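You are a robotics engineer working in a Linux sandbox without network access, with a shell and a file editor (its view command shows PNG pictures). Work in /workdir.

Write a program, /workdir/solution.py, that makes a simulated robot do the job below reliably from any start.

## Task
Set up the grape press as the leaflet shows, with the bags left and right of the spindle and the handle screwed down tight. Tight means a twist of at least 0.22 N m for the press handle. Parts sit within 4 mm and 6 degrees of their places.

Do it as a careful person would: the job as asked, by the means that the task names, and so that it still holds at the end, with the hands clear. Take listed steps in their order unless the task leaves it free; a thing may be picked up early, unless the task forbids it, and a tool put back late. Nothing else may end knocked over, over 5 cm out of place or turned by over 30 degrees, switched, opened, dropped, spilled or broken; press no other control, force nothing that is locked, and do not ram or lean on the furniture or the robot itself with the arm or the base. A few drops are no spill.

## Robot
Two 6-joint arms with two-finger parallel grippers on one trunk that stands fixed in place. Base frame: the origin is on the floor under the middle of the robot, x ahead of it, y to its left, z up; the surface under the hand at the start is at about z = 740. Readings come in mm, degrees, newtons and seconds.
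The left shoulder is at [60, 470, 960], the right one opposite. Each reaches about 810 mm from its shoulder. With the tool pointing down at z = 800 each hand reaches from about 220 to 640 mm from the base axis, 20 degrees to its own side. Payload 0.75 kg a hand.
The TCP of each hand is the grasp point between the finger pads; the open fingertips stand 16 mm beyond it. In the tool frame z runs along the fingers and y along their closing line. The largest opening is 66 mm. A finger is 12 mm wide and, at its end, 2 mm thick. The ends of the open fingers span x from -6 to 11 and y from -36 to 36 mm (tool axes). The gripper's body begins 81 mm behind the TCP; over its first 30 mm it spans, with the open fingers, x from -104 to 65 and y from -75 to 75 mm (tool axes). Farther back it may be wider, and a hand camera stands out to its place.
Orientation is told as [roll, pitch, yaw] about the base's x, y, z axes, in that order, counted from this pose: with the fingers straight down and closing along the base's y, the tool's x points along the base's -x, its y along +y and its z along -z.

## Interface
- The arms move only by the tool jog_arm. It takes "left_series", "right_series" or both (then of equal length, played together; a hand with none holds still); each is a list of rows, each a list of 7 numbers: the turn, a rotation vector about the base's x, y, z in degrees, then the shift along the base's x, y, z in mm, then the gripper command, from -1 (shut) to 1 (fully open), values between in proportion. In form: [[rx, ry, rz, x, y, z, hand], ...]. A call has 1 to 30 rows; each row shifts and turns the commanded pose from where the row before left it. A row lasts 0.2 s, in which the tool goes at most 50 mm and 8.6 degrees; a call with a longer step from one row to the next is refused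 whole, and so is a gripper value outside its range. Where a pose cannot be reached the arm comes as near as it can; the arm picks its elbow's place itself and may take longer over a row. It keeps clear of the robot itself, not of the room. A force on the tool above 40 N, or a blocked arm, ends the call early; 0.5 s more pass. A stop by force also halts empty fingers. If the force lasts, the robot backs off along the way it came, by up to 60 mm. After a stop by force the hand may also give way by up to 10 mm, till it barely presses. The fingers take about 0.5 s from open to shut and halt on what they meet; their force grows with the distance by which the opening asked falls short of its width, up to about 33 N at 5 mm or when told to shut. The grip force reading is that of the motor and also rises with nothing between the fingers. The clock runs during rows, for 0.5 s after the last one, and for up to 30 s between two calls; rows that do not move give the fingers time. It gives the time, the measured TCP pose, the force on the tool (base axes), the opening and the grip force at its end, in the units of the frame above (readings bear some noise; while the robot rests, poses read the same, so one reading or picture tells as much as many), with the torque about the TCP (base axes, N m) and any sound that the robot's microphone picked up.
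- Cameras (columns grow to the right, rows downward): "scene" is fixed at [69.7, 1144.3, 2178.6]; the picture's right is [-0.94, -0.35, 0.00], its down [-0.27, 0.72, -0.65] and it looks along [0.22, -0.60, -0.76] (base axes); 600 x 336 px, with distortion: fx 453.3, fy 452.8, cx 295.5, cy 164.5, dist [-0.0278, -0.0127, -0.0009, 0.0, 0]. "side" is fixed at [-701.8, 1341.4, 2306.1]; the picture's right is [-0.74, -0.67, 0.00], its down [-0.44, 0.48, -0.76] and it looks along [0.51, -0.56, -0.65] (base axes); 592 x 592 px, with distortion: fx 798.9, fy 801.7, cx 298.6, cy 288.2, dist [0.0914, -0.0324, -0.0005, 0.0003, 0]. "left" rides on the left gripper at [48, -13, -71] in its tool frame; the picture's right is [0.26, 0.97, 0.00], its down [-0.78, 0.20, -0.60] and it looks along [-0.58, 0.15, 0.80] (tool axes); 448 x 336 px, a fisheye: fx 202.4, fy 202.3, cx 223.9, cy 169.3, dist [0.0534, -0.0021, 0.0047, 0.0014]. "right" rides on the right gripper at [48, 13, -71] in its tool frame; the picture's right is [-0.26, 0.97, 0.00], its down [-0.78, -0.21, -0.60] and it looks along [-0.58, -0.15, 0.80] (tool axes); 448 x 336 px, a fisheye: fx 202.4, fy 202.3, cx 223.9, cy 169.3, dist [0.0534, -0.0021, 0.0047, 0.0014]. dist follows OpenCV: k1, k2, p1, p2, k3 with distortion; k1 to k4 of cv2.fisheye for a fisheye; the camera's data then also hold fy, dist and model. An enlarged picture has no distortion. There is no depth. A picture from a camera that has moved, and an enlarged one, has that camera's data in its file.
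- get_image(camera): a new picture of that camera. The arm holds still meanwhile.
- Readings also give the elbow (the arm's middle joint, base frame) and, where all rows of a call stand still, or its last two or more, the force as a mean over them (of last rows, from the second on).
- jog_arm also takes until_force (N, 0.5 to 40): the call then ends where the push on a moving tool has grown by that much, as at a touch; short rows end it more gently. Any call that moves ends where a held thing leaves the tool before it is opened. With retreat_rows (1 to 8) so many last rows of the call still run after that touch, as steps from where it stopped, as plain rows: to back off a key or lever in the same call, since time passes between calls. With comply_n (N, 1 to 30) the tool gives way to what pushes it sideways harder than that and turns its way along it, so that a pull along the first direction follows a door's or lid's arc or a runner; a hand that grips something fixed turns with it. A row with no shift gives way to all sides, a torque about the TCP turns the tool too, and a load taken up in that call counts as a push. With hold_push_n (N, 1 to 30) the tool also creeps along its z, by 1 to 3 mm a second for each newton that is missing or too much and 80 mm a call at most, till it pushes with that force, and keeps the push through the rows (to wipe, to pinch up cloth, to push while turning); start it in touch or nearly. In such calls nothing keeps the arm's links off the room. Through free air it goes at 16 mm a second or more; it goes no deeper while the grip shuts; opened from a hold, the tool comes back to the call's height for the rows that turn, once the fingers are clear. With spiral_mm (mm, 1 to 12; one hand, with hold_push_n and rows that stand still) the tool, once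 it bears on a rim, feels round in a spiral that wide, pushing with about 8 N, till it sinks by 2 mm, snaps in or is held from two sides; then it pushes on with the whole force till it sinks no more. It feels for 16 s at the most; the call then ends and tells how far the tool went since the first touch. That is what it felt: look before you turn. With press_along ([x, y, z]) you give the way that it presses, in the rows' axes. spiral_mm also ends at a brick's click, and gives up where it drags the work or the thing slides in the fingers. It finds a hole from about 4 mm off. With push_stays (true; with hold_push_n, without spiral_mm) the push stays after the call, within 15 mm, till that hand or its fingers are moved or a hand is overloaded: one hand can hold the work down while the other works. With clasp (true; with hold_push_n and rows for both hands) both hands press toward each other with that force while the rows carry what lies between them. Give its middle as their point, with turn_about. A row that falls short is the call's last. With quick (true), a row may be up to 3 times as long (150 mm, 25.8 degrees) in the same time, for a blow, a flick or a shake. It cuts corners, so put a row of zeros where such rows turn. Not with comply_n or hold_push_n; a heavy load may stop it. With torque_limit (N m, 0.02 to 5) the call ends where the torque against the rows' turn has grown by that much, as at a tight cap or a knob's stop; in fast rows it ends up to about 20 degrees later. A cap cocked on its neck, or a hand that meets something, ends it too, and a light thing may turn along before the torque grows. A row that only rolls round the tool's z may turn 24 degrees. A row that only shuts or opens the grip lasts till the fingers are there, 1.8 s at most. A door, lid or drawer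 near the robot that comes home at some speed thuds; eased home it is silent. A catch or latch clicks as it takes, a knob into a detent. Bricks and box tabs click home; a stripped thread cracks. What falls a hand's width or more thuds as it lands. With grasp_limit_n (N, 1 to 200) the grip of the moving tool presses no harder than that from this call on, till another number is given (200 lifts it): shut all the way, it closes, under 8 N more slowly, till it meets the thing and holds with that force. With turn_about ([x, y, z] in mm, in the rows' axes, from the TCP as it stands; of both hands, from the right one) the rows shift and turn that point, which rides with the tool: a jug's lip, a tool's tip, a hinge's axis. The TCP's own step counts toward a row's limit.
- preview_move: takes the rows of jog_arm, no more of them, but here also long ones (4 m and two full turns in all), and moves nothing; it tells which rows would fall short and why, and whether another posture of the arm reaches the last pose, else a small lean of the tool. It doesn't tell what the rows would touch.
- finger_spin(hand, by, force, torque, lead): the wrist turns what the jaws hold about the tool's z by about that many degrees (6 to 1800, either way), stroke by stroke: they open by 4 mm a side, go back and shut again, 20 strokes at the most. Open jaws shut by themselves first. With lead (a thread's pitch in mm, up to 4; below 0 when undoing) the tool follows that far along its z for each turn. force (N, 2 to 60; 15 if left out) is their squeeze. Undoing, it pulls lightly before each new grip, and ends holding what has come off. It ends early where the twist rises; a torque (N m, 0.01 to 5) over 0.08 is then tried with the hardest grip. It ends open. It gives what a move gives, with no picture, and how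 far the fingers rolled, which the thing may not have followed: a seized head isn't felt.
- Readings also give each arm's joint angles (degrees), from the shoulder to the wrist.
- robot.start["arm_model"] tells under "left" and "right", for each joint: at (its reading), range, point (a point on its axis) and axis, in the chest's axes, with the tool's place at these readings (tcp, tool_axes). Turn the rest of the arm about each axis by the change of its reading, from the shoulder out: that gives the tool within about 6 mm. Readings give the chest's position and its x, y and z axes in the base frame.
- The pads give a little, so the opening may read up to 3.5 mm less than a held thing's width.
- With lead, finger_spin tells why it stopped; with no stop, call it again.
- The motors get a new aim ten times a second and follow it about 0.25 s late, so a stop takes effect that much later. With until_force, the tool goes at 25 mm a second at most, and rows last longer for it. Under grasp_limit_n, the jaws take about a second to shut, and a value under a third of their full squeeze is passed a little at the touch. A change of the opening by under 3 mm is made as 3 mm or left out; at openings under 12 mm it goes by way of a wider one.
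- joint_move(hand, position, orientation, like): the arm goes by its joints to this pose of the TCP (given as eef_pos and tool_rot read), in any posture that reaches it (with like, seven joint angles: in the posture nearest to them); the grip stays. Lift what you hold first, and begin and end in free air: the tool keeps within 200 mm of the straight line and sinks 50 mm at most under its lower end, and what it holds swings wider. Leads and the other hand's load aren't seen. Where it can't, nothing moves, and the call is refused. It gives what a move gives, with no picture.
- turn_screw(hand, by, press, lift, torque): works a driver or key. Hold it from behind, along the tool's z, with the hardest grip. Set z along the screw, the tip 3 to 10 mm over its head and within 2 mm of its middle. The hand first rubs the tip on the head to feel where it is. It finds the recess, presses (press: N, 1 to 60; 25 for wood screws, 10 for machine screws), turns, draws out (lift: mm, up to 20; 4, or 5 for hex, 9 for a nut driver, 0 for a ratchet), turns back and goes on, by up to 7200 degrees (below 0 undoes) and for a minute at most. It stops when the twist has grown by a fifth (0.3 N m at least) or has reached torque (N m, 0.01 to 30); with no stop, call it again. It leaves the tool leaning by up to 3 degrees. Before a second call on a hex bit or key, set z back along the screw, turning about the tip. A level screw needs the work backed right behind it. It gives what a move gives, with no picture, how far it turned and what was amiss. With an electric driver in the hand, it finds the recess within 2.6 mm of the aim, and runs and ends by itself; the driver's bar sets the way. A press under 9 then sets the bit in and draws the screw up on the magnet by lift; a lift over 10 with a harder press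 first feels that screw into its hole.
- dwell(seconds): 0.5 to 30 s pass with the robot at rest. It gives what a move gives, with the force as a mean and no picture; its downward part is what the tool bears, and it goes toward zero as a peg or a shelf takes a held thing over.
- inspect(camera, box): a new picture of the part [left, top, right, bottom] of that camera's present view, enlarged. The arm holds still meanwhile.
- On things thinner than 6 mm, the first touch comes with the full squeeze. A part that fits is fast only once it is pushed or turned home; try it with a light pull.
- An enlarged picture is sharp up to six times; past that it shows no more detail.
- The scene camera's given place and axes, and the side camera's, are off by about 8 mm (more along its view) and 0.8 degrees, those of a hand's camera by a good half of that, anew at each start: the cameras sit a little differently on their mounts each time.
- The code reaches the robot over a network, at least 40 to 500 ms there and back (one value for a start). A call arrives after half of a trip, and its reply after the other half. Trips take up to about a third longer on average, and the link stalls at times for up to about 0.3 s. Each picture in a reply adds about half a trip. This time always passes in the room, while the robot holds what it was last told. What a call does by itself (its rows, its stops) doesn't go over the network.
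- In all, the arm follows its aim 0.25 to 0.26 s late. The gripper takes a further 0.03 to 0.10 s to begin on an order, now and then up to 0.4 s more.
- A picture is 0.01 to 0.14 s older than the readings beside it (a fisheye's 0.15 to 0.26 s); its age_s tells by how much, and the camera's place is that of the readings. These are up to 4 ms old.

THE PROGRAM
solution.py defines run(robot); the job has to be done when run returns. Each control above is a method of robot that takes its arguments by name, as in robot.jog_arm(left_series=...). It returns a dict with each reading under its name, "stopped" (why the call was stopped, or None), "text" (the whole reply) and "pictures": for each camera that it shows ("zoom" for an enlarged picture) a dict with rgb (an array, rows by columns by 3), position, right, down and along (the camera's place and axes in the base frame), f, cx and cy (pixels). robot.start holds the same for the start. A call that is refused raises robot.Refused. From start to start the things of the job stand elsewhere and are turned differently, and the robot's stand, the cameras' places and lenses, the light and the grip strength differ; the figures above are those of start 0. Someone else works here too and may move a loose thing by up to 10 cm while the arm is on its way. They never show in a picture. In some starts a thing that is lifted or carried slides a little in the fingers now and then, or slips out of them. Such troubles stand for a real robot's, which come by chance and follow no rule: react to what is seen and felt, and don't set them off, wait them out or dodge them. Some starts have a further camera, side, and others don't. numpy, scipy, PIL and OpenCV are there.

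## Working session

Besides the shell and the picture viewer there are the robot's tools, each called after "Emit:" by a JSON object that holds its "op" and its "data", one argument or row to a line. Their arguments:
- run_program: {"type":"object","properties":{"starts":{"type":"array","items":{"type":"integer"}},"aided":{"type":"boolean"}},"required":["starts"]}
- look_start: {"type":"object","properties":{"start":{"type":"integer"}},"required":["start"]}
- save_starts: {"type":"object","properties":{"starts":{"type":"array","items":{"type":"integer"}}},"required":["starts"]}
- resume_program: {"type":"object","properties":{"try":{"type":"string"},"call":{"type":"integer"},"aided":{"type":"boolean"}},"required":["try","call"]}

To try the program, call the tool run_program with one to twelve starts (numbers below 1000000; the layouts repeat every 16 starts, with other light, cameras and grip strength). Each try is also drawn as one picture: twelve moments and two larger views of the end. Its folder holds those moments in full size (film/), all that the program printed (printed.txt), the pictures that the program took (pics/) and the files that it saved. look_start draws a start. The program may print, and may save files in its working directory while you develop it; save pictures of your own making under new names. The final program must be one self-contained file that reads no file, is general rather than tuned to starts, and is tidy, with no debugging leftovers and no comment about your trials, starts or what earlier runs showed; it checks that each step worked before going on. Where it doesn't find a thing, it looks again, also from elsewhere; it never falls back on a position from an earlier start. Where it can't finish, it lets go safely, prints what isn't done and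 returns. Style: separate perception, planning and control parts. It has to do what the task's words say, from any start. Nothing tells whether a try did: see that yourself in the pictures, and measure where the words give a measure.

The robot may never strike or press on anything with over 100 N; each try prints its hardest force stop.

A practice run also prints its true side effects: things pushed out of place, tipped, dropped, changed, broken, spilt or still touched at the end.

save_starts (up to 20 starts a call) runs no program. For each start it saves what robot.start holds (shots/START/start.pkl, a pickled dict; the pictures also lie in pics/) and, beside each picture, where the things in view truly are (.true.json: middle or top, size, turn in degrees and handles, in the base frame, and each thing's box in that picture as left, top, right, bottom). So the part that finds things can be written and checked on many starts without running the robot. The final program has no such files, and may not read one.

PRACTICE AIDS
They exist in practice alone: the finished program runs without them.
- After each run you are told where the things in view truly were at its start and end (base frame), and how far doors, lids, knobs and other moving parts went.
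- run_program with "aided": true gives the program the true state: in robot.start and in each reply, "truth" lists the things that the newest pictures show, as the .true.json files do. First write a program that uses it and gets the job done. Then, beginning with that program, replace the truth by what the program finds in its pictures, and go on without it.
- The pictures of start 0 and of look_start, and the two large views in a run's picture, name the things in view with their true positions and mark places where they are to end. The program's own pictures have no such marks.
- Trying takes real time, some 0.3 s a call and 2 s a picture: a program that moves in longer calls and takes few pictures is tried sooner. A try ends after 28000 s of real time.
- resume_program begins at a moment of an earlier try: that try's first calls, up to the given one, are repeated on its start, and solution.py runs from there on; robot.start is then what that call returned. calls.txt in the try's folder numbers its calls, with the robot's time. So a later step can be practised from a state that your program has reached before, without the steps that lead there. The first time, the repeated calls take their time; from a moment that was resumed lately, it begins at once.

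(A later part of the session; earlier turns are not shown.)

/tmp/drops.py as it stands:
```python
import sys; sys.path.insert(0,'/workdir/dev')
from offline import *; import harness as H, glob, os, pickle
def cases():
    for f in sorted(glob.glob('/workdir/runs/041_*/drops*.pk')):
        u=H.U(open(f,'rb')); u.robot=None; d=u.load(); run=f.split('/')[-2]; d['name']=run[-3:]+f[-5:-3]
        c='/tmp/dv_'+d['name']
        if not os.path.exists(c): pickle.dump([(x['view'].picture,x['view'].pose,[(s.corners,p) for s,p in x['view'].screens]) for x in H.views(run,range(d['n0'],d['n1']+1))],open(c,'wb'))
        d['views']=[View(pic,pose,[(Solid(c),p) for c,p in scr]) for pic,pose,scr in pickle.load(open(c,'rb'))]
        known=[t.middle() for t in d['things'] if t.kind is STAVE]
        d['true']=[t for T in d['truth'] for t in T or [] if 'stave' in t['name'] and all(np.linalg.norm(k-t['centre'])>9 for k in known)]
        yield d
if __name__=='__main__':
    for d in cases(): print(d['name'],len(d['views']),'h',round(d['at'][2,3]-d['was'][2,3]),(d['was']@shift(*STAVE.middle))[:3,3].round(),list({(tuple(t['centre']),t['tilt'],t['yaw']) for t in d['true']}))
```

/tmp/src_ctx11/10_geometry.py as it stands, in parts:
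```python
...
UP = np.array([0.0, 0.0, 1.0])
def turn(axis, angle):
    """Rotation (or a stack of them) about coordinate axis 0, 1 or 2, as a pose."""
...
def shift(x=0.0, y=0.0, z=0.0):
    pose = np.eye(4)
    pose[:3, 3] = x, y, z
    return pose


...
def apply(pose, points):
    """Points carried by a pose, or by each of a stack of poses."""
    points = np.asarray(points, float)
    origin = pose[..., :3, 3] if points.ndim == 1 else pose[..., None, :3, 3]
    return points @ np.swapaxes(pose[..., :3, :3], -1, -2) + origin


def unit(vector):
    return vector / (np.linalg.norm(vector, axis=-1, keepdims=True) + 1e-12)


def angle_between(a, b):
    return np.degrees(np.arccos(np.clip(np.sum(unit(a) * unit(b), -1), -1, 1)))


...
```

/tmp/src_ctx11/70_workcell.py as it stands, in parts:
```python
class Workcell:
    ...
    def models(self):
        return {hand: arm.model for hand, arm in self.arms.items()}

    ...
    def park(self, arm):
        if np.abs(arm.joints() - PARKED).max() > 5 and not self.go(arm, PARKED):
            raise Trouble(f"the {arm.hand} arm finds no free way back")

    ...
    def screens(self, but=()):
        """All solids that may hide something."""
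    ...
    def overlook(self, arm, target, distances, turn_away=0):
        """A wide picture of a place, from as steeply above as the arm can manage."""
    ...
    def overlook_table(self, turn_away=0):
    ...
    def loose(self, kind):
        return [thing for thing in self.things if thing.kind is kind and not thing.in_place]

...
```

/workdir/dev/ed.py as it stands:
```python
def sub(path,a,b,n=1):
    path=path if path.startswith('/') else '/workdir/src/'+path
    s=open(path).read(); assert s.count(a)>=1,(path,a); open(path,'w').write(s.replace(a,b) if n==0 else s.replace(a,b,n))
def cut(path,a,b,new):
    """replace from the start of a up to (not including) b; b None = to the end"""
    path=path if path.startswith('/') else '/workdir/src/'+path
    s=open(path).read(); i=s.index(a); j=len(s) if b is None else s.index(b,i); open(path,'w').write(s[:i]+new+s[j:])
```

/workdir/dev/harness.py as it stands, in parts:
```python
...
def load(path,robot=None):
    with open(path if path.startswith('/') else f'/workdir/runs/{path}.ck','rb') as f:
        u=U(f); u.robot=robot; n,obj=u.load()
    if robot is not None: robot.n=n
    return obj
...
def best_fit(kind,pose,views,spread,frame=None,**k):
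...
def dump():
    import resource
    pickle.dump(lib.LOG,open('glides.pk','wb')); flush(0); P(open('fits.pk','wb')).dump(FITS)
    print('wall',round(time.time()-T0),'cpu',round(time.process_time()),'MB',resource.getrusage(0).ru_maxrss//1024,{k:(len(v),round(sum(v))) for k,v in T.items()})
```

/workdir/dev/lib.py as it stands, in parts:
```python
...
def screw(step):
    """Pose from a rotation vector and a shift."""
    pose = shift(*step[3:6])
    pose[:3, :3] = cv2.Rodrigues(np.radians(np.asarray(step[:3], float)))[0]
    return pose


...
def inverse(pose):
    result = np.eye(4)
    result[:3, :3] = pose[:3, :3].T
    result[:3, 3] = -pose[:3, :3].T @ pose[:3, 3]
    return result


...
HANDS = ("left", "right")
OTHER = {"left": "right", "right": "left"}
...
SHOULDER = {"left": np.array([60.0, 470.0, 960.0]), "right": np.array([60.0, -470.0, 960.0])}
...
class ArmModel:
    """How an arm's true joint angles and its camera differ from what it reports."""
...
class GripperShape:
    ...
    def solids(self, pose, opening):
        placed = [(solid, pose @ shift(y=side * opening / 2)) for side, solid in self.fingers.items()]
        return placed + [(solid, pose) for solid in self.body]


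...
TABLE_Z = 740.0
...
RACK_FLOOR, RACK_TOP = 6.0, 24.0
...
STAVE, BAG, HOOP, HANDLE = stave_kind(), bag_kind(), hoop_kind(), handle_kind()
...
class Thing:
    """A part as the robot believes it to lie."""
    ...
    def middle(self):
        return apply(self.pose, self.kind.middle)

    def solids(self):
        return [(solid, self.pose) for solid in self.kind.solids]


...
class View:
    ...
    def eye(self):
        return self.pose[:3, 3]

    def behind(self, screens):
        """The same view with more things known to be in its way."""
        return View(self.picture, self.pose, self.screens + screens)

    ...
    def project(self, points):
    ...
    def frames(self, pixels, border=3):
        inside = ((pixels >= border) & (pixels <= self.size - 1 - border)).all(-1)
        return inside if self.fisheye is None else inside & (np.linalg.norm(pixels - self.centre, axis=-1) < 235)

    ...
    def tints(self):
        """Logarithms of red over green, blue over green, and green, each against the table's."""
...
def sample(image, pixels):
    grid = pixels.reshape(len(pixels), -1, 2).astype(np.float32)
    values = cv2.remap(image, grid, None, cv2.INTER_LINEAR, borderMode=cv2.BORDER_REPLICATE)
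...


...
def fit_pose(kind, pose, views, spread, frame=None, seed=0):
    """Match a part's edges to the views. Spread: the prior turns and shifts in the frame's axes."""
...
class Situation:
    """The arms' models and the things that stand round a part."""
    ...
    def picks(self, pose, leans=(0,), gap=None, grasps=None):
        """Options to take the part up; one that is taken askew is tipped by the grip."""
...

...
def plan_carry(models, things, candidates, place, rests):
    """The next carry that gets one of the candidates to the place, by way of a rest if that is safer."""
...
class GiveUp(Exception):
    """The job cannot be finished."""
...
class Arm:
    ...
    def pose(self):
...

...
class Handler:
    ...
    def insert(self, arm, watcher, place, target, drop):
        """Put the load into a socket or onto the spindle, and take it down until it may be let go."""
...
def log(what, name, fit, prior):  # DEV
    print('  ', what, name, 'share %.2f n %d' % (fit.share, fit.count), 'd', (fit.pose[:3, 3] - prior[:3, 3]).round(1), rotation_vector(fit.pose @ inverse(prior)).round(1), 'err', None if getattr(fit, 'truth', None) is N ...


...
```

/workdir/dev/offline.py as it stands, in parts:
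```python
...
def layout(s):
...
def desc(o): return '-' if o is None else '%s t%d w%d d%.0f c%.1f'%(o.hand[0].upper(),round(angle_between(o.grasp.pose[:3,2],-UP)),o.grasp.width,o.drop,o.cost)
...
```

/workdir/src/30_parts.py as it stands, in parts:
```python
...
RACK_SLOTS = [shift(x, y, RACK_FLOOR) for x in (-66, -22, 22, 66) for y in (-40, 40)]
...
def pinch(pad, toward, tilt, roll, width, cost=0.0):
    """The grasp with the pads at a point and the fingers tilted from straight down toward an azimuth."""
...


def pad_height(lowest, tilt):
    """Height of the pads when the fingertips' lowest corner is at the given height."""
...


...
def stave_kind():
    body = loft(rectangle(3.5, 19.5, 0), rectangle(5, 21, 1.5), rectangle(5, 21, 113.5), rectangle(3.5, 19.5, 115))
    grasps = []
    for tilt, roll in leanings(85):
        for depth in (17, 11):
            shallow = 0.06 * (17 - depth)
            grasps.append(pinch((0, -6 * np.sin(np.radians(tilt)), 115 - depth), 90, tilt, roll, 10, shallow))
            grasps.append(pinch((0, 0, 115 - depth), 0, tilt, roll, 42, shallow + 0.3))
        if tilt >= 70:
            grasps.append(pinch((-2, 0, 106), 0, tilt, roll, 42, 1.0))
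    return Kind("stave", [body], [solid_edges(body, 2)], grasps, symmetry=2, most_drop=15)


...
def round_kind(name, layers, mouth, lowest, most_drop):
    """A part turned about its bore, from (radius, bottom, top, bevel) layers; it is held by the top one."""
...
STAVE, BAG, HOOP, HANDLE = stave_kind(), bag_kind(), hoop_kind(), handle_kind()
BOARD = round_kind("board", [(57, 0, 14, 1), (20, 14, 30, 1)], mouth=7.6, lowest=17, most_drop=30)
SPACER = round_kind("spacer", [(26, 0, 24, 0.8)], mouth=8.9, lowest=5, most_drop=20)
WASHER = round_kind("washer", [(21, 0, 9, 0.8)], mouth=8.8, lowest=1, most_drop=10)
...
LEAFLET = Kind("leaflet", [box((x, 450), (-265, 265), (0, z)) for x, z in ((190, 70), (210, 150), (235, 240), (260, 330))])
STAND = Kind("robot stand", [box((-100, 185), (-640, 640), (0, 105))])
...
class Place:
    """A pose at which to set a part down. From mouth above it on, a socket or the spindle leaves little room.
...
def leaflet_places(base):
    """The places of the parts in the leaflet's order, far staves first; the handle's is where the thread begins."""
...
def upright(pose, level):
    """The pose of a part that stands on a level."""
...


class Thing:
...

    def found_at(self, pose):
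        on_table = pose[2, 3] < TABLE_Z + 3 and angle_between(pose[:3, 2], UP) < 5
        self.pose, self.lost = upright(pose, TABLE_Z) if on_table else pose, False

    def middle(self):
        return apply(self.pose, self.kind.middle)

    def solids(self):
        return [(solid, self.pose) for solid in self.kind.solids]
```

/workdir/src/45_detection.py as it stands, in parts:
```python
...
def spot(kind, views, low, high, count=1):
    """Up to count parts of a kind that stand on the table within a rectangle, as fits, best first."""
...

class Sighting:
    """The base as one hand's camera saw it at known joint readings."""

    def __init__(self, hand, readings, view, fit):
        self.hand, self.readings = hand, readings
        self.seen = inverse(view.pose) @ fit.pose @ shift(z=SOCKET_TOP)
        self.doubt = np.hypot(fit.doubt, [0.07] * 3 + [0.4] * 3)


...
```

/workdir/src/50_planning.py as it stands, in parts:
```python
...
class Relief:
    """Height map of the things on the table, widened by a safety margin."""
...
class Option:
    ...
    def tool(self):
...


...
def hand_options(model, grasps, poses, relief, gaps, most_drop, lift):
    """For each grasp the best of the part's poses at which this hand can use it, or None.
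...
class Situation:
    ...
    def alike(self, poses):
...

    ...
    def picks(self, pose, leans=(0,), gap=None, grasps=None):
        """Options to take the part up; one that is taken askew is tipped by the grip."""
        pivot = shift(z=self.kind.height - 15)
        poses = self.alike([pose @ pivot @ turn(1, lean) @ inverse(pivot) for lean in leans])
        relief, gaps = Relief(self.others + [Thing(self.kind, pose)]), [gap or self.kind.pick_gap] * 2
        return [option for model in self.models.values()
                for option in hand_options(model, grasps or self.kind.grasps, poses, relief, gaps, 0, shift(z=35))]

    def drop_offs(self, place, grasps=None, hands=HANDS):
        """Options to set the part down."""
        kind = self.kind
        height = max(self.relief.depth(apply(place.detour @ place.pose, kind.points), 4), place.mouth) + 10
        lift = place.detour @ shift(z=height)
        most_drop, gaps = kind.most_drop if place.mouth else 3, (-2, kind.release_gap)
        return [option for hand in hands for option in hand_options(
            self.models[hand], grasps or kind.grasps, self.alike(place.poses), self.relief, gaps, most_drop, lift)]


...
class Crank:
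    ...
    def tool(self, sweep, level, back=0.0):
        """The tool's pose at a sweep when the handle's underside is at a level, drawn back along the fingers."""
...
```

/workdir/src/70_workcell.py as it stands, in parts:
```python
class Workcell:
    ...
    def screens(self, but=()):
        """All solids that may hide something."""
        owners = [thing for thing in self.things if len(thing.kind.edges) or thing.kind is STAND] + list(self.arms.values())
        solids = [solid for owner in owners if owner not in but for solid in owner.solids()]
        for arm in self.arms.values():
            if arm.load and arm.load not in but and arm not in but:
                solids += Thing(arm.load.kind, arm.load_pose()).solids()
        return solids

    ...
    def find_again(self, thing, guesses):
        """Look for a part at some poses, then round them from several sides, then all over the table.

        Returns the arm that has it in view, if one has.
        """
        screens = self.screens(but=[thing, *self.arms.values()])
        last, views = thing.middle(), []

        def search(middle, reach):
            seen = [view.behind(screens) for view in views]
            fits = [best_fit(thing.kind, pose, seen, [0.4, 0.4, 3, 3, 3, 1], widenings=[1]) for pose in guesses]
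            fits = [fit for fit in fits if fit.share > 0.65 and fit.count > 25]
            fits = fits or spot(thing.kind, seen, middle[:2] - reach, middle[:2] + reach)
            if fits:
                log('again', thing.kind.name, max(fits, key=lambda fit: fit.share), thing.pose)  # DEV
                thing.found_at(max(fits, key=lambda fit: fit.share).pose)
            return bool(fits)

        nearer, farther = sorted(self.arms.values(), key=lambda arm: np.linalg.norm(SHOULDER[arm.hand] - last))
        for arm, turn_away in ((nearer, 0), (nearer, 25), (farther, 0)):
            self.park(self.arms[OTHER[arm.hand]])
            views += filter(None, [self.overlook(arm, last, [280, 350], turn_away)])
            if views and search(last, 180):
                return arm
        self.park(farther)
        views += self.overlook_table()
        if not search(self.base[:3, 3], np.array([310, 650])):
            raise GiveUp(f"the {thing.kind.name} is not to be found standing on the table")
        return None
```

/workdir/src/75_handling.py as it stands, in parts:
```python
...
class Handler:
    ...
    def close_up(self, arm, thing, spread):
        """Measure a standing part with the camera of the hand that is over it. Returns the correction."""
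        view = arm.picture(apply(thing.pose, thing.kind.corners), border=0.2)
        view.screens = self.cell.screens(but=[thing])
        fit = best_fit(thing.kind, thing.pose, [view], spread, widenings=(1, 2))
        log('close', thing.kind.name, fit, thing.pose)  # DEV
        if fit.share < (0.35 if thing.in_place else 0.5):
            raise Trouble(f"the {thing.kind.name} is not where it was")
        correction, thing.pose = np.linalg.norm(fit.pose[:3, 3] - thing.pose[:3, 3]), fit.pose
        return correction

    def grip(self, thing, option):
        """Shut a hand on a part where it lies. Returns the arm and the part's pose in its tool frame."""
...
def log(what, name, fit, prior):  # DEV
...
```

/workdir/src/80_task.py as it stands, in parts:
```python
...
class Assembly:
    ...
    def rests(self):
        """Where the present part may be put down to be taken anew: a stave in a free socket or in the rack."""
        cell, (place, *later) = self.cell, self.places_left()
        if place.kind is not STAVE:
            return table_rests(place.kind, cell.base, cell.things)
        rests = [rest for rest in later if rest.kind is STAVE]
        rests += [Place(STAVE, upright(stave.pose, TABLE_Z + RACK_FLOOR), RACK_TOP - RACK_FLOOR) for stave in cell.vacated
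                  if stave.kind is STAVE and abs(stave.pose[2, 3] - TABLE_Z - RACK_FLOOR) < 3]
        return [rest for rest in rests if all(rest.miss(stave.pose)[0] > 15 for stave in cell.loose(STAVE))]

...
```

View /workdir/view/a.png

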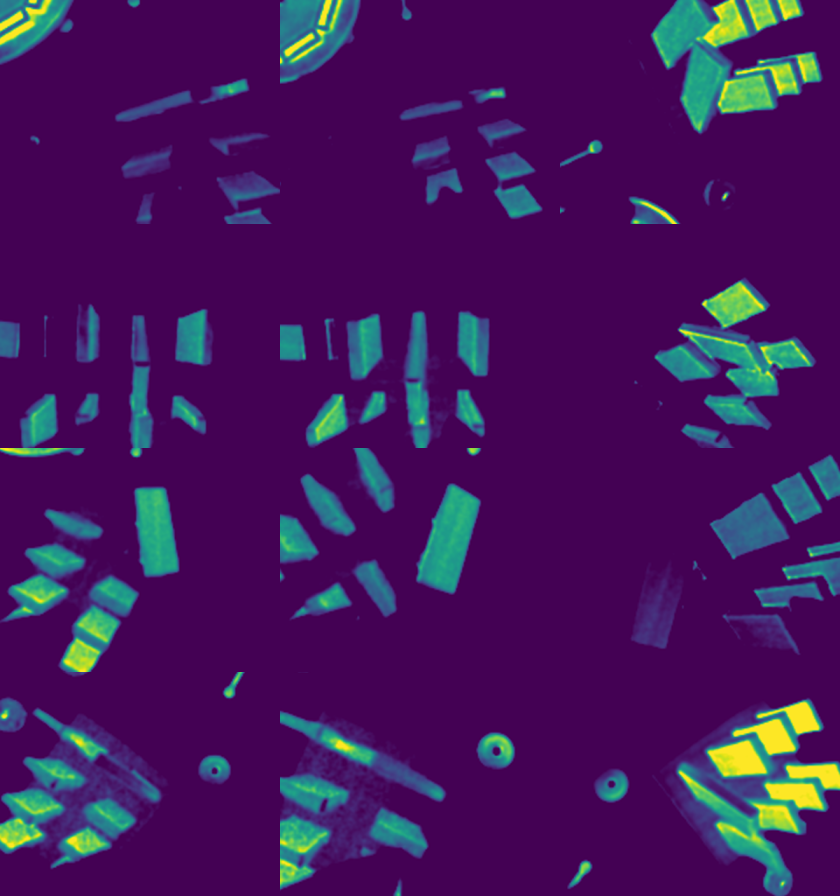

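```bash
cd /workdir; sed -n 22,80p src/10_geometry.py; cat > /tmp/e.py <<'E'
import sys; sys.path.insert(0,'/workdir/dev')
from ed import *
sub('45_detection.py','class Sighting:','''def stave_signs(view, rack):
    """An image that is 1 where it shows a deeper orange than the rack's, -1 where not, and 0 on known things."""
    orange = view.tints[..., 0] - view.tints[..., 1]
    pixels = view.project(apply(rack, RACK.points[RACK.points[:, 2] > RACK_TOP - 1]))
    seen = view.frames(pixels) & (sample(view.clear, pixels) > 0.9)
    level = np.median(sample(orange, pixels)[seen]) if seen.sum() > 20 else 0.4
    return (view.clear * np.clip((orange - level - 0.14) / 0.06, -1, 1)).astype(np.float32)


def fallen_stave(views, rack, middle, reach, swarm=40000):
    """Rough poses of a stave that leans or lies round a point: those that cover the most unexplained orange."""
    rng, signs = np.random.default_rng(0), [stave_signs(view, rack) for view in views]
    points = np.array([[0, y, z] for y in (-17, 0, 17) for z in np.linspace(-53, 53, 7)])
    corners, areas = STAVE.corners - STAVE.middle, np.prod(np.ptp(STAVE.corners, axis=0)) / np.ptp(STAVE.corners, axis=0)

    def merit(poses):
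        total, placed = 0, apply(poses, points)
        for view, sign in zip(views, signs):
            pixels = view.project(placed)
            facing = np.abs(np.einsum("nk,nkj->nj", unit(view.eye - poses[:, :3, 3]), poses[:, :3, :3])) @ areas
            total += facing * (sample(sign, pixels[None].reshape(len(points), -1, 2)).reshape(pixels.shape[:2]) * view.frames(pixels)).mean(1)
        lowest = apply(poses, corners)[..., 2].min(1) - TABLE_Z
        return total - 200 * np.abs(lowest - np.clip(lowest, 0, RACK_TOP))

    tilts, sideways = rng.uniform(0, 90, swarm), rng.integers(0, 2, swarm)
    poses = turn(2, rng.uniform(0, 360, swarm)) @ turn(0, tilts * sideways) @ turn(1, tilts * (1 - sideways))
    poses[:, 2, 3] = TABLE_Z + rng.choice([0, RACK_FLOOR, RACK_TOP], swarm) - apply(poses, corners)[..., 2].min(1)
    poses[:, :2, 3] = middle[:2] + rng.uniform(-1, 1, (swarm, 2)) * reach
    poses = np.vstack([part[np.argsort(-merit(part))[:5]] for part in np.split(poses, 8)])
    for scatter in np.geomspace(12, 1.5, 14):
        steps = rng.normal(size=(len(poses), 80, 6)) * scatter * rng.uniform(0, 1, (len(poses), 80, 1))
        broods = poses[:, None] @ screws(steps)
        broods[:, 0] = poses
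        merits = merit(broods.reshape(-1, 4, 4)).reshape(len(poses), -1)
        poses = broods[np.arange(len(poses)), merits.argmax(1)]
    return poses[np.argsort(-merits.max(1))] @ shift(*-STAVE.middle), np.sort(merits.max(1))[::-1]


def screws(steps):
    poses = np.tile(np.eye(4), steps.shape[:-1] + (1, 1))
    poses[..., :3, :3] = Rotation.from_rotvec(steps[..., :3].reshape(-1, 3), degrees=True).as_matrix().reshape(steps.shape[:-1] + (3, 3))
    poses[..., :3, 3] = steps[..., 3:]
    return poses


class Sighting:''')
E
python3 /tmp/e.py; python3 dev/build.py; cat > /tmp/v.py <<'E'
import sys; sys.path.insert(0,'/tmp')
from drops import *
seen={}
for d in cases():
    run=d['name'][:3]; prev=seen.setdefault(run,[])
    new=list({tuple(t['centre']):t for t in d['true'] if all(np.linalg.norm(np.subtract(t['centre'],p))>3 for p in prev)}.values())
    stale=len(prev); prev+= [t['centre'] for t in new]
    rack=[t for t in d['things'] if t.kind is RACK][0]
    known=d['things']+d.get('extra',[])+seen.setdefault(run+'x',[])
    scr=[s for t in known if len(t.kind.edges) and t.kind is not RACK for s in t.solids()]
    V=[v.behind(scr) for v in d['views']]; t0=time.time()
    P,M=fallen_stave(V,rack.pose,d['was'][:3,3],160); t1=time.time()
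    V2=[v.behind(rack.solids()) for v in V]
    fits=[fit_pose(STAVE,p,V2,[3,3,3,3,3,3]) for p in P[:6]]
    f=max(fits,key=lambda f:f.share*f.count**0.3); m=apply(f.pose,STAVE.middle)
    tl=lambda p:round(float(min(angle_between(p[:3,2],UP),180-angle_between(p[:3,2],UP))))
    t=min(new,key=lambda t:np.linalg.norm(m-t['centre']),default=None)
    print(d['name'],'merit',M[[0,3,10]].round(),'coarse',tl(P[0]),t and np.linalg.norm(apply(P[0],STAVE.middle)-t['centre']).round(),'| fit',fits.index(f),'share %.2f n %d'%(f.share,f.count),'tilt',tl(f.pose),t and (t['tilt'],(m-t['centre']).round(1)),len(new),'%.1fs %.1fs'%(t1-t0,time.time()-t1),flush=True)
    if f.share>0.45: seen[run+'x'].append(Thing(STAVE,f.pose))
E
python3 /tmp/v.py
```

```text
def turn(axis, angle):
    """Rotation (or a stack of them) about coordinate axis 0, 1 or 2, as a pose."""
    angle = np.radians(angle)
    i, j = (axis + 1) % 3, (axis + 2) % 3
    pose = np.tile(np.eye(4), np.shape(angle) + (1, 1))
    pose[..., i, i] = pose[..., j, j] = np.cos(angle)
    pose[..., j, i] = np.sin(angle)
    pose[..., i, j] = -np.sin(angle)
    return pose


def shift(x=0.0, y=0.0, z=0.0):
    pose = np.eye(4)
    pose[:3, 3] = x, y, z
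    return pose


def screw(step):
    """Pose from a rotation vector and a shift."""
    pose = shift(*step[3:6])
    pose[:3, :3] = cv2.Rodrigues(np.radians(np.asarray(step[:3], float)))[0]
    return pose


def rotation_vector(matrix):
    return Rotation.from_matrix(matrix[..., :3, :3]).as_rotvec(degrees=True)


def step_between(start, end):
    """Rotation vector and shift, both in the base's axes, that take one pose to another."""
    return np.r_[rotation_vector(end @ inverse(start)), end[:3, 3] - start[:3, 3]]


def poses_toward(start, end, shift_per_step, turn_per_step):
    """Poses in even steps along the straight way; the start is left out."""
    step = step_between(start, end)
    count = int(max(np.linalg.norm(step[3:]) / shift_per_step, np.linalg.norm(step[:3]) / turn_per_step)) + 1
    return [shift(*start[:3, 3]) @ screw(step * (i + 1) / count) @ shift(*-start[:3, 3]) @ start for i in range(count)]


def inverse(pose):
    result = np.eye(4)
    result[:3, :3] = pose[:3, :3].T
    result[:3, 3] = -pose[:3, :3].T @ pose[:3, 3]
    return result


def rigid(pose):
    """The pose without the skew that rounding builds up."""
    return screw(np.r_[rotation_vector(pose), pose[:3, 3]])


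def apply(pose, points):
    """Points carried by a pose, or by each of a stack of poses."""
    points = np.asarray(points, float)
    origin = pose[..., :3, 3] if points.ndim == 1 else pose[..., None, :3, 3]
    return points @ np.swapaxes(pose[..., :3, :3], -1, -2) + origin


112s0 merit [5115. 5079. 4755.] coarse 39 7.0 | fit 5 share 0.82 n 496 tilt 38 (39, array([ 2.3, -5.9,  1. ])) 2 0.9s 0.6s
112s2 merit [3609. 3567. 3385.] coarse 4 8.0 | fit 0 share 0.80 n 493 tilt 1 (0, array([ 1.3, -4.4,  1.8])) 1 0.8s 0.6s
113s0 merit [4754. 4650. 4435.] coarse 47 7.0 | fit 2 share 0.92 n 625 tilt 41 (40, array([-3.5, -1.7,  2.7])) 2 0.8s 0.6s
113s1 merit [13684. 13269. 12024.] coarse 89 3.0 | fit 1 share 0.78 n 576 tilt 87 (90, array([-1.4,  0.4, -0.8])) 2 0.8s 0.6s
113s2 merit [13968. 13467. 10826.] coarse 89 4.0 | fit 0 share 0.86 n 718 tilt 89 (90, array([-3.6,  0.3,  2.2])) 1 0.9s 0.6s
114s0 merit [13745. 13259. 11180.] coarse 90 4.0 | fit 0 share 0.94 n 737 tilt 88 (90, array([ 1.5,  2. , -2.5])) 1 0.9s 0.6s
114s1 merit [4586. 4539. 4352.] coarse 26 3.0 | fit 1 share 0.84 n 613 tilt 23 (23, array([-1. ,  3.2,  0.1])) 1 0.8s 0.5s
114s2 merit [5017. 5002. 4975.] coarse 11 5.0 | fit 1 share 0.86 n 612 tilt 9 (8, array([ 1.8,  5.3, -3.1])) 1 0.7s 0.5s
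115s0 merit [3734. 3726. 3687.] coarse 6 6.0 | fit 3 share 0.75 n 476 tilt 1 (0, array([-5.4,  1.7,  0. ])) 1 0.7s 0.7s
115s1 merit [3078. 3038. 2833.] coarse 1 10.0 | fit 3 share 0.87 n 552 tilt 1 (0, array([-3.9,  2.4,  1.6])) 1 0.8s 0.6s
115s2 merit [14351. 14090. 13447.] coarse 80 11.0 | fit 4 share 0.81 n 612 tilt 76 (108, array([-2.9,  3. , -5.4])) 1 0.9s 0.6s
116s0 merit [473. 405. 344.] coarse 31 1074.0 | fit 0 share 0.54 n 124 tilt 32 (90, array([ 546.4, -478.6,  786.5])) 1 0.9s 0.4s
116s1 merit [9891. 9764. 9610.] coarse 63 33.0 | fit 1 share 0.73 n 337 tilt 64 (54, array([ 10.4,  -3.2, -24.4])) 2 1.0s 0.6s
118s0 merit [4623. 4544. 4306.] coarse 35 30.0 | fit 1 share 0.73 n 461 tilt 4 (4, array([-1. ,  3.8, -2.2])) 1 0.9s 0.6s
118s1 merit [4112. 4103. 4004.] coarse 7 5.0 | fit 4 share 0.90 n 577 tilt 1 (0, array([-2.6,  3.2,  1.4])) 1 0.9s 0.6s
118s2 merit [7285. 7171. 6959.] coarse 57 29.0 | fit 3 share 0.57 n 356 tilt 51 (31, array([ -8.1,  -8.6, -15.3])) 2 0.9s 0.6s
119s0 merit [1326.  212.  138.] coarse 58 21.0 | fit 1 share 0.83 n 467 tilt 39 (37, array([9.9, 5.3, 3.1])) 1 0.9s 0.6s
119s1 merit [3923. 3821. 3779.] coarse 3 11.0 | fit 2 share 0.81 n 507 tilt 0 (0, array([ 4.5,  6.2, -3. ])) 1 0.9s 0.5s
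119s2 merit [4754. 4744. 4613.] coarse 12 6.0 | fit 5 share 0.72 n 467 tilt 9 (8, array([ 5.8,  7.7, -1.7])) 1 0.9s 0.6s
120s0 merit [4286. 3746. 3599.] coarse 86 144.0 | fit 5 share 0.83 n 542 tilt 2 (0, array([ 5.7,  0.9, -2. ])) 1 0.8s 0.5s
120s1 merit [4636. 4185. 3995.] coarse 88 181.0 | fit 4 share 0.52 n 380 tilt 77 (0, array([  89.3, -130.6,  -14.6])) 1 0.8s 0.5s
120s2 merit [5248. 4357. 4135.] coarse 31 19.0 | fit 5 share 0.83 n 554 tilt 9 (8, array([ 8.6,  5.3, -2.8])) 1 1.0s 0.5s
121s0 merit [740. 439. 222.] coarse 27 887.0 | fit 0 share 0.55 n 138 tilt 29 (90, array([ -53.3, -355.4,  812.9])) 1 0.9s 0.4s
121s1 merit [4646. 4620. 4594.] coarse 10 8.0 | fit 4 share 0.70 n 531 tilt 7 (8, array([-1.9, -5.1,  5.8])) 2 0.9s 0.6s
121s2 merit [7118. 6620. 6491.] coarse 33 12.0 | fit 2 share 0.87 n 647 tilt 24 (23, array([-3.6, -4.8,  5.3])) 1 0.7s 0.4s
122s0 merit [14422. 14346. 14112.] coarse 78 7.0 | fit 0 share 0.86 n 697 tilt 76 (109, array([-0.3,  3.8, -3.4])) 1 0.6s 0.4s
122s1 merit [4233. 4228. 4183.] coarse 6 5.0 | fit 1 share 0.90 n 565 tilt 2 (0, array([-0.3,  5.2, -1.3])) 1 0.6s 0.4s
122s2 merit [7893. 7783. 7068.] coarse 88 12.0 | fit 4 share 0.93 n 640 tilt 85 (91, array([-2.9,  2.9, -1.6])) 1 0.5s 0.4s
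124s0 merit [3451. 3433. 3374.] coarse 5 9.0 | fit 2 share 0.86 n 615 tilt 3 (0, array([ 1.9, -0.5, -4.2])) 1 0.6s 0.5s
124s1 merit [3173. 3099. 2868.] coarse 83 7.0 | fit 5 share 0.81 n 421 tilt 74 (106, array([ 2.3, -0.7,  0.7])) 1 0.6s 0.5s
124s2 merit [1856. 1315.  686.] coarse 8 14.0 | fit 1 share 0.78 n 360 tilt 1 (6, array([ 3.9, -5.8, -2.9])) 2 0.8s 0.6s
```

```bash
cd /workdir; cat > /tmp/e.py <<'E'
import sys; sys.path.insert(0,'/workdir/dev')
from ed import *
cut('45_detection.py','def fallen_stave(','class Sighting:','''def fallen_staves(views, rack, low, high, count=10):
    """Rough poses of a stave that stands, leans or lies within a rectangle: those that cover the most orange."""
    rng, signs = np.random.default_rng(0), [stave_signs(view, rack) for view in views]
    points = np.array([[0, y, z] for y in (-17, 0, 17) for z in np.linspace(-53, 53, 7)])
    corners, sides = STAVE.corners - STAVE.middle, np.ptp(STAVE.corners, axis=0)

    def merit(middles):
        total, lowest = 0, apply(middles, corners)[..., 2].min(1) - TABLE_Z
        for view, sign in zip(views, signs):
            pixels = view.project(apply(middles, points))
            facing = np.einsum("nk,nkj->nj", unit(view.eye - middles[:, :3, 3]), middles[:, :3, :3])
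            total += np.abs(facing) @ (sides.prod() / sides) * (sample(sign, pixels) * view.frames(pixels)).mean(1)
        return total - 200 * np.abs(lowest - np.clip(lowest, 0, RACK_TOP))

    def best_of_scattered(size=5000):
        tilts = rng.uniform(0, 90, size) * (rng.integers(0, 2, size) == [[0], [1]])
        middles = turn(2, rng.uniform(0, 360, size)) @ turn(0, tilts[0]) @ turn(1, tilts[1])
        middles[:, 2, 3] = TABLE_Z + rng.choice([0, RACK_FLOOR, RACK_TOP], size) - apply(middles, corners)[..., 2].min(1)
        middles[:, :2, 3] = rng.uniform(low, high, (size, 2))
        return middles[np.argsort(-merit(middles))[:5]]

    middles = np.vstack([best_of_scattered() for _ in range(min(30, int(np.prod(high - low) / 12000)))])
    for scatter in np.geomspace(12, 1.5, 14):
        broods = middles[:, None] @ np.array([screw(rng.normal(size=6) * size) for size in np.linspace(0, scatter, 80)])
        middles = broods[np.arange(len(broods)), merit(broods.reshape(-1, 4, 4)).reshape(len(broods), -1).argmax(1)]
    poses = middles[np.argsort(-merit(middles))[:2 * count:2]] @ shift(*-STAVE.middle)
    return [pose if pose[2, 2] > 0 else pose @ STAVE_FLIP for pose in poses]


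''')
sub('30_parts.py','''BOARD = round_kind("board"''','''STAVE_FLIP = shift(z=STAVE.height) @ turn(1, 180)  # both ends are alike
BOARD = round_kind("board"''')
sub('30_parts.py','''        if tilt >= 70:
            grasps.append(pinch((-2, 0, 106), 0, tilt, roll, 42, 1.0))
''','''        if tilt >= 45:
            grasps.append(pinch((5 - pad_height(1.5, 90 - tilt), 0, 104), 0, tilt, roll, 42, 1.0))
''')
cut('30_parts.py','''    def found_at(self, pose):''','''    def middle(self):''','''    def found_at(self, pose):
        on_table = pose[2, 3] < TABLE_Z + 3 and angle_between(pose[:3, 2], UP) < 5
        self.pose, self.lost = upright(pose, TABLE_Z) if on_table else pose, False
        if self.fallen():
            lowest = apply(pose, self.kind.corners)[:, 2].min()
            self.pose = shift(z=max(0, TABLE_Z - lowest)) @ pose

    def fallen(self):
        return self.kind is STAVE and angle_between(self.pose[:3, 2], UP) > 4

''')
cut('50_planning.py','''        pivot = shift(z=self.kind.height - 15)''','''    def drop_offs(''','''        thing, pivot, gaps = Thing(self.kind, pose), shift(z=self.kind.height - 15), [gap or self.kind.pick_gap] * 2
        if thing.fallen():
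            poses, relief = [pose, pose @ STAVE_FLIP], self.relief
        else:
            poses, relief = [pose @ pivot @ turn(1, lean) @ inverse(pivot) for lean in leans], Relief(self.others + [thing])
        options = [option for model in self.models.values()
                   for option in hand_options(model, grasps or self.kind.grasps, self.alike(poses), relief, gaps, 0, shift(z=35))]
        return [None if option and thing.fallen() and abs(option.tool()[2, 1]) > 0.3 else option for option in options]

''')
sub('50_planning.py','''"""Options to take the part up; one that is taken askew is tipped by the grip."""''','''"""Options to take the part up. One that is taken askew is tipped by the grip; a fallen one needs level jaws."""''')
cut('70_workcell.py','''        screens = self.screens(but=[thing, *self.arms.values()])''',None,'''        screens = self.screens(but=[thing, *self.arms.values()])
        last, views = thing.middle(), []

        def stave_fits(seen, low, high):
            rack = self.loose(RACK)[0]
            others = self.screens(but=[thing, rack, *self.arms.values()])
            poses = fallen_staves([view.behind(others) for view in views], rack.pose, low, high)
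            fits = [fit_pose(STAVE, pose, seen, [4] * 6) for pose in [*guesses, *poses]]
            return [fit for fit in fits if fit.share > 0.6 and fit.count > 150]

        def search(middle, reach):
            seen, low, high = [view.behind(screens) for view in views], middle[:2] - reach, middle[:2] + reach
            fits = [best_fit(thing.kind, pose, seen, [0.4, 0.4, 3, 3, 3, 1], widenings=[1]) for pose in guesses]
            fits = [fit for fit in fits if fit.share > 0.65 and fit.count > 25]
            if thing.kind is STAVE:
                fits += stave_fits(seen, low, high)
            fit = max(fits or spot(thing.kind, seen, low, high), key=lambda fit: fit.share * fit.count ** 0.3, default=None)
            if fit:
                log('again', thing.kind.name, fit, thing.pose)  # DEV
                thing.found_at(fit.pose)
            return bool(fit)

        nearer, farther = sorted(self.arms.values(), key=lambda arm: np.linalg.norm(SHOULDER[arm.hand] - last))
        for arm, turn_away in ((nearer, 0), (nearer, 25), (farther, 0)):
            self.park(self.arms[OTHER[arm.hand]])
            views += filter(None, [self.overlook(arm, last, [280, 350], turn_away)])
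            if views and (thing.kind is not STAVE or arm is farther) and search(last, 180):
                return arm
        self.park(farther)
        views += self.overlook_table()
        if not search(self.base[:3, 3], np.array([310, 650])):
            raise GiveUp(f"the {thing.kind.name} is not to be found on the table")
        return None
''')
sub('70_workcell.py','''        Returns the arm that has it in view, if one has.''','''        A stave may have come to rest anyhow, so it takes both hands' views. Returns the arm that has the part in view.''')
sub('75_handling.py','''        fit = best_fit(thing.kind, thing.pose, [view], spread, widenings=(1, 2))
''','''        spread = np.maximum(spread, 2.0 if thing.fallen() else 0.0)
        fit = best_fit(thing.kind, thing.pose, [view], spread, shift(*thing.middle()), widenings=(1, 2))
''')
sub('75_handling.py','''"""Measure a standing part with''','''"""Measure a part with''')
sub('80_task.py','''                  if stave.kind is STAVE and abs(stave.pose[2, 3] - TABLE_Z - RACK_FLOOR) < 3]''','''                  if stave.kind is STAVE and not stave.fallen() and abs(stave.pose[2, 3] - TABLE_Z - RACK_FLOOR) < 3]''')
E
python3 /tmp/e.py; python3 dev/build.py; cat > /tmp/v.py <<'E'
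import sys; sys.path.insert(0,'/tmp')
from drops import *
import exp
seen={}
for d in cases():
    run=d['name'][:3]; prev=seen.setdefault(run,[])
    new=list({tuple(t['centre']):t for t in d['true'] if all(np.linalg.norm(np.subtract(t['centre'],p))>3 for p in prev)}.values())
    stale=len(prev); prev+= [t['centre'] for t in new]
    rack=[t for t in d['things'] if t.kind is RACK][0]
    known=d['things']+d.get('extra',[])+seen.setdefault(run+'x',[])
    scr=[s for t in known if len(t.kind.edges) and t.kind is not RACK for s in t.solids()]
    V=[v.behind(scr) for v in d['views']]; t0=time.time(); c=d['was'][:2,3]
    P=fallen_staves(V,rack.pose,c-180,c+180); t1=time.time()
    V2=[v.behind(rack.solids()) for v in V]
    fits=[fit_pose(STAVE,p,V2,[4]*6) for p in [d['was'],*P]]
    f=max(fits,key=lambda f:f.share*f.count**0.3); m=apply(f.pose,STAVE.middle)
    tl=lambda p:round(float(angle_between(p[:3,2],UP)))
    t=min(new,key=lambda t:np.linalg.norm(m-t['centre']),default=None)
    print(d['name'],'fit',fits.index(f),'share %.2f n %d'%(f.share,f.count),'tilt',tl(f.pose),t and (t['tilt'],(m-t['centre']).round(1)),len(new),'%.1fs %.1fs'%(t1-t0,time.time()-t1),flush=True)
    if f.share>0.6 and f.count>150:
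        th=Thing(STAVE,f.pose); th.found_at(f.pose); seen[run+'x'].append(th); seen.setdefault('all',[]).append((d['name'],th.pose,d['was'],rack.pose,d['base']))
pickle.dump(seen['all'],open('/tmp/fallen.pk','wb'))
E
python3 /tmp/v.py
```

```text
112s0 fit 2 share 0.81 n 492 tilt 38 (39, array([ 2.3, -5.8,  1. ])) 2 1.3s 1.0s
112s2 fit 0 share 0.82 n 504 tilt 1 (0, array([ 1.4, -4.3,  1.6])) 1 1.3s 0.9s
113s0 fit 2 share 0.91 n 620 tilt 41 (40, array([-3.5, -1.7,  2.5])) 2 1.3s 0.9s
113s1 fit 1 share 0.78 n 581 tilt 87 (90, array([-1.4,  0.4, -0.6])) 2 1.2s 1.0s
113s2 fit 1 share 0.86 n 717 tilt 91 (90, array([-3.6,  0.4,  2.3])) 1 1.3s 0.9s
114s0 fit 1 share 0.94 n 797 tilt 88 (90, array([ 1.5,  2. , -2.9])) 1 1.2s 1.0s
114s1 fit 5 share 0.85 n 622 tilt 23 (23, array([-1. ,  3.3,  0.1])) 1 1.3s 1.0s
114s2 fit 1 share 0.86 n 614 tilt 9 (8, array([ 1.8,  5.3, -3.3])) 1 1.2s 0.8s
115s0 fit 0 share 0.80 n 437 tilt 0 (0, array([-4.3,  2.3,  0.3])) 1 1.3s 1.1s
115s1 fit 8 share 0.88 n 556 tilt 1 (0, array([-4.1,  3.2,  1.5])) 1 1.2s 0.9s
115s2 fit 8 share 0.82 n 651 tilt 74 (108, array([-3.5,  2.7, -4.9])) 1 1.3s 0.9s
116s0 fit 5 share 0.75 n 135 tilt 34 (90, array([ 503.6, -476. ,  794.8])) 1 1.4s 0.7s
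116s1 fit 8 share 0.88 n 369 tilt 57 (54, array([  9.7,  -1.8, -15. ])) 2 1.1s 1.0s
118s0 fit 3 share 0.73 n 465 tilt 4 (4, array([-1.2,  3.9, -1.5])) 1 1.2s 0.9s
118s1 fit 7 share 0.90 n 576 tilt 1 (0, array([-2.6,  3.2,  0.6])) 1 1.3s 1.0s
118s2 fit 5 share 0.64 n 294 tilt 41 (31, array([ -0.2,   5.2, -19.8])) 2 1.1s 1.1s
119s0 fit 8 share 0.77 n 81 tilt 15 (37, array([  35.1, -161.6,   17.1])) 1 1.2s 0.8s
119s1 fit 0 share 0.84 n 559 tilt 0 (0, array([ 4.6,  6.2, -2.8])) 1 1.2s 1.1s
119s2 fit 1 share 0.88 n 503 tilt 37 (8, array([-48.3, -76.3,  -1.6])) 1 1.2s 1.0s
120s0 fit 6 share 0.80 n 559 tilt 1 (0, array([ 5.8,  0.9, -0.5])) 1 1.2s 0.9s
120s1 fit 0 share 0.85 n 452 tilt 1 (0, array([ 7.5,  4.3, -3.2])) 1 1.2s 1.0s
120s2 fit 0 share 0.83 n 558 tilt 8 (8, array([ 8.4,  5. , -2.9])) 1 1.1s 1.0s
121s0 fit 0 share 0.70 n 418 tilt 1 (90, array([ -74.8, -198.4,  802.2])) 1 1.1s 0.7s
121s1 fit 5 share 0.71 n 535 tilt 8 (8, array([-3. , -3.8,  5.7])) 2 1.0s 1.0s
121s2 fit 7 share 0.87 n 660 tilt 24 (23, array([-4. , -4.8,  6.8])) 1 1.2s 1.1s
122s0 fit 1 share 0.87 n 741 tilt 76 (109, array([-0.2,  3.7, -3.4])) 1 1.2s 0.9s
122s1 fit 3 share 0.90 n 567 tilt 2 (0, array([-0.3,  5.2, -1.3])) 1 1.1s 0.9s
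122s2 fit 7 share 0.93 n 631 tilt 84 (91, array([-3. ,  2.9, -1.5])) 1 1.2s 0.9s
124s0 fit 0 share 0.87 n 617 tilt 3 (0, array([ 1.9, -0.6, -3.9])) 1 1.1s 1.1s
124s1 fit 4 share 0.81 n 424 tilt 75 (106, array([ 2.5, -0.8,  0.8])) 1 1.1s 0.9s
124s2 fit 1 share 0.78 n 305 tilt 5 (6, array([ 7.3, -6.4, -3.8])) 2 1.1s 1.0s
```

```bash
cd /workdir; cat > /tmp/e.py <<'E'
import sys; sys.path.insert(0,'/workdir/dev')
from ed import *
cut('70_workcell.py','''        screens = self.screens(but=[thing, *self.arms.values()])''','''        nearer, farther = sorted(self.arms''','''        last, views = thing.middle(), []

        def search(middle, reach):
            fit = relocate(thing, guesses, views, [other for other in self.others(thing) if other.screens()],
                           middle[:2] - reach, middle[:2] + reach)
            if fit:
                log('again', thing.kind.name, fit, thing.pose)  # DEV
                thing.found_at(fit.pose)
            return bool(fit)

''')
sub('70_workcell.py',"owners = [thing for thing in self.things if len(thing.kind.edges) or thing.kind is STAND] + list","owners = [thing for thing in self.things if thing.screens()] + list")
sub('30_parts.py','''    def middle(self):''','''    def screens(self):
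        """Whether it is a true shape that hides what is behind it, and no mere space to keep out of."""
        return len(self.kind.edges) > 0 or self.kind is STAND

    def middle(self):''')
sub('45_detection.py','class Sighting:','''def relocate(thing, guesses, views, others, low, high):
    """The best fit of a part that has gone astray, at one of the guesses or within a rectangle; or None."""
    def behind(things):
        return [view.behind([solid for other in things for solid in other.solids()]) for view in views]

    def taken(pose):
        return any(np.linalg.norm(other.middle() - apply(pose, kind.middle)) < 15 for other in others if other.kind is kind)

    kind, seen = thing.kind, behind(others)
    fits = [best_fit(kind, pose, seen, [0.4, 0.4, 3, 3, 3, 1], widenings=[1]) for pose in guesses]
    fits = [fit for fit in fits if fit.share > 0.65 and fit.count > 25]
    if kind is STAVE:
        rack = next(other for other in others if other.kind is RACK)
        poses = [pose @ shift(z=26) @ turn(0, tilt) @ shift(z=-22) for pose in guesses for tilt in (-38, -22, 0, 22, 38)]
        poses += fallen_staves(behind([other for other in others if other is not rack]), rack.pose, low, high)
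        fits += [fit for fit in (fit_pose(kind, pose, seen, [4] * 6) for pose in poses) if fit.share > 0.6 and fit.count > 150]
    fits = [fit for fit in fits if not taken(fit.pose)] or spot(kind, seen, low, high)
    return max(fits, key=lambda fit: fit.share * fit.count ** 0.3, default=None)


class Sighting:''')
E
python3 /tmp/e.py; python3 dev/build.py; cat > /tmp/v.py <<'E'
import sys; sys.path.insert(0,'/tmp')
from drops import *
import exp
seen={}
for d in cases():
    run=d['name'][:3]; prev=seen.setdefault(run,[])
    new=list({tuple(t['centre']):t for t in d['true'] if all(np.linalg.norm(np.subtract(t['centre'],p))>3 for p in prev)}.values())
    stale=len(prev); prev+= [t['centre'] for t in new]
    rack=[t for t in d['things'] if t.kind is RACK][0]
    known=[t for t in d['things']+seen.setdefault(run+'x',[]) if t.screens()]
    t0=time.time(); c=d['at'][:2,3]; th=Thing(STAVE,upright(d['at'],TABLE_Z))
    f=relocate(th,[th.pose,d['was']],d['views'],known,c-180,c+180)
    if not f: print(d['name'],'none',[t['centre'] for t in new]); continue
    m=apply(f.pose,STAVE.middle)
    tl=lambda p:round(float(angle_between(p[:3,2],UP)))
    t=min(new,key=lambda t:np.linalg.norm(m-t['centre']),default=None)
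    th.found_at(f.pose); seen[run+'x'].append(th); seen.setdefault('all',[]).append((d['name'],th.pose,d['was'],rack.pose,d['base']))
    print(d['name'],'share %.2f n %d'%(f.share,f.count),'tilt',tl(f.pose),t and (t['tilt'],(m-t['centre']).round(1)),len(new),'%.1fs'%(time.time()-t0),flush=True)
pickle.dump(seen['all'],open('/tmp/fallen.pk','wb'))
E
python3 /tmp/v.py | awk '{printf "%s;  ", $0} NR%2==0{print ""}' | sed 's/array//g'
cat > /tmp/p.py <<'E'
import sys; sys.path.insert(0,'/workdir/dev')
from offline import *; import pickle
models={h:ArmModel(h,np.eye(4)) for h in HANDS}
for name,pose,was,rack,base in pickle.load(open('/tmp/fallen.pk','rb')):
    th=Thing(STAVE,pose)
    if not th.fallen(): continue
    b,things=layout(int(name[:3])); places=leaflet_places(base)
    things=[Thing(STAND,shift(z=TABLE_Z)),Thing(BASE,base),Thing(LEAFLET,base),Thing(RACK,rack)]+[t for t in things if t.kind in (HOOP,BOARD,SPACER,WASHER,HANDLE)]+[Thing(p.kind,p.pose) for p in places[:9]]+[th]
    rests=lambda:[Place(STAVE,rack@s,RACK_TOP-RACK_FLOOR) for s in RACK_SLOTS]
    t0=time.time(); c=plan_carry(models,things,[th],places[9],rests)
    S=Situation(models,STAVE,things[:-1]); n=sum(map(bool,S.picks(pose)))
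    print(name,'tilt',round(angle_between(pose[:3,2],UP)),th.middle().round(),'picks',n,c and (desc(c.pick),desc(c.drop_off),c.place is places[9]),'%.0fs'%(time.time()-t0),flush=True)
E
python3 /tmp/p.py
```

```text
112s0 share 0.82 n 495 tilt 38 (39, ([ 2.4, -5.7,  0.8])) 2 3.1s;  112s2 share 0.81 n 499 tilt 1 (0, ([ 1.4, -4.3,  1.7])) 1 3.4s;  
113s0 share 0.91 n 617 tilt 41 (40, ([-3.6, -1.7,  2.3])) 2 3.1s;  113s1 share 0.78 n 584 tilt 89 (90, ([-1.8,  0.6,  0.3])) 2 2.9s;  
113s2 share 0.86 n 730 tilt 91 (90, ([-3.6,  0.5,  2.4])) 1 3.2s;  114s0 share 0.93 n 791 tilt 88 (90, ([ 1.5,  2. , -2.6])) 1 3.5s;  
114s1 share 0.85 n 617 tilt 23 (23, ([-1.1,  3.4, -0.4])) 1 3.3s;  114s2 share 0.86 n 615 tilt 9 (8, ([ 1.8,  5.4, -3.5])) 1 3.3s;  
115s0 share 0.82 n 521 tilt 1 (0, ([-5.1,  2.2,  0.6])) 1 3.2s;  115s1 share 0.85 n 540 tilt 1 (0, ([-3.6,  2.6,  1.2])) 1 3.3s;  
115s2 share 0.82 n 610 tilt 76 (108, ([-3. ,  2.9, -5.9])) 1 3.6s;  116s0 share 0.64 n 313 tilt 4 (90, ([ 404.1, -335.1,  794.5])) 1 3.2s;  
116s1 share 0.77 n 374 tilt 65 (54, ([  9.8,  -2.4, -21.8])) 2 3.2s;  118s0 share 0.73 n 466 tilt 3 (4, ([-1.2,  4. , -1.3])) 1 3.4s;  
118s1 share 0.89 n 570 tilt 1 (0, ([-2.6,  3.2,  1.3])) 1 3.3s;  118s2 share 0.74 n 445 tilt 31 (31, ([-1.6,  3.2, -2.4])) 2 3.7s;  
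119s0 share 0.84 n 503 tilt 37 (37, ([ 5.8,  5.3, -3.5])) 1 3.1s;  119s1 share 0.84 n 558 tilt 0 (0, ([ 4.6,  6.3, -4.2])) 1 3.3s;  
119s2 share 0.71 n 462 tilt 9 (8, ([ 5.8,  7.7, -1.7])) 1 3.3s;  120s0 share 0.81 n 547 tilt 2 (0, ([ 5.7,  0.8, -1. ])) 1 3.3s;  
120s1 share 0.83 n 557 tilt 1 (0, ([ 5.9,  2.4, -2.6])) 1 3.3s;  120s2 share 0.83 n 560 tilt 8 (8, ([ 8.5,  5.1, -2.8])) 1 3.1s;  
121s0 share 0.60 n 394 tilt 1 (90, ([ -75.2, -198.6,  803.4])) 1 2.7s;  121s1 share 0.71 n 541 tilt 7 (8, ([-2.7, -4. ,  6.5])) 2 3.4s;  
121s2 share 0.88 n 663 tilt 24 (23, ([-3.9, -4.8,  6.8])) 1 2.6s;  122s0 share 0.87 n 710 tilt 77 (109, ([-0.3,  3.9, -3.3])) 1 1.9s;  
122s1 share 0.90 n 567 tilt 2 (0, ([-0.4,  5.2, -1.4])) 1 2.3s;  122s2 share 0.93 n 645 tilt 86 (91, ([-2.8,  3. , -1.2])) 1 3.1s;  
124s0 share 0.87 n 614 tilt 3 (0, ([ 1.8, -0.7, -4.7])) 1 3.4s;  124s1 share 0.81 n 418 tilt 77 (106, ([ 2.5, -0.9,  2. ])) 1 3.3s;  
124s2 none [[174.0, 107.0, 51.0], [345.0, 26.0, 804.0]];  112s0 tilt 38 [404. 249. 804.] picks 68 ('L t15 w10 d0 c6.2', 'L t15 w10 d0 c0.2', True) 2s
113s0 tilt 41 [410. 157. 807.] picks 65 ('L t45 w10 d0 c6.6', 'L t45 w10 d10 c1.8', True) 1s
113s1 tilt 89 [484.  59. 751.] picks 0 None 0s
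113s2 tilt 91 [553. 154. 747.] picks 0 None 0s
114s0 tilt 88 [331.  55. 748.] picks 35 ('L t70 w42 d0 c14.4', 'L t70 w42 d0 c1.1', True) 2s
114s1 tilt 23 [376. 231. 810.] picks 64 ('L t30 w10 d0 c3.7', 'L t30 w10 d0 c1.2', True) 2s
114s2 tilt 9 [428. 133. 799.] picks 158 ('L t30 w10 d0 c1.7', 'L t30 w10 d0 c1.2', True) 2s
115s2 tilt 76 [391. 165. 763.] picks 33 ('L t70 w42 d0 c12.4', 'L t70 w42 d0 c1.0', True) 1s
116s1 tilt 65 [460. 191. 781.] picks 66 ('L t65 w42 d0 c10.7', 'L t65 w42 d0 c1.4', True) 2s
118s2 tilt 31 [466. 223. 815.] picks 92 ('L t80 w42 d0 c5.7', 'L t80 w42 d0 c1.1', True) 1s
119s0 tilt 37 [455. 144. 800.] picks 57 ('L t55 w10 d0 c6.0', 'L t55 w10 d15 c3.0', True) 1s
119s2 tilt 9 [509. 230. 801.] picks 159 ('L t0 w10 d0 c1.3', 'L t0 w10 d0 c0.0', False) 1s
120s2 tilt 8 [484. 159. 800.] picks 161 ('L t45 w10 d0 c1.7', 'L t45 w10 d10 c2.0', True) 1s
121s1 tilt 7 [412.  57. 809.] picks 262 ('R t20 w10 d0 c1.7', 'R t20 w10 d0 c0.4', True) 0s
121s2 tilt 24 [349. 116. 818.] picks 68 ('L t0 w10 d0 c3.5', 'L t0 w10 d0 c0.0', False) 2s
122s0 tilt 77 [423. 129. 760.] picks 24 ('L t70 w42 d0 c12.8', 'L t70 w42 d0 c1.4', True) 1s
122s2 tilt 86 [539. 260. 769.] picks 18 ('L t85 w42 d0 c14.1', 'L t85 w42 d0 c1.5', True) 2s
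124s1 tilt 77 [509.  21. 778.] picks 77 ('R t15 w10 d0 c11.9', 'R t15 w10 d0 c0.3', True) 2s
```

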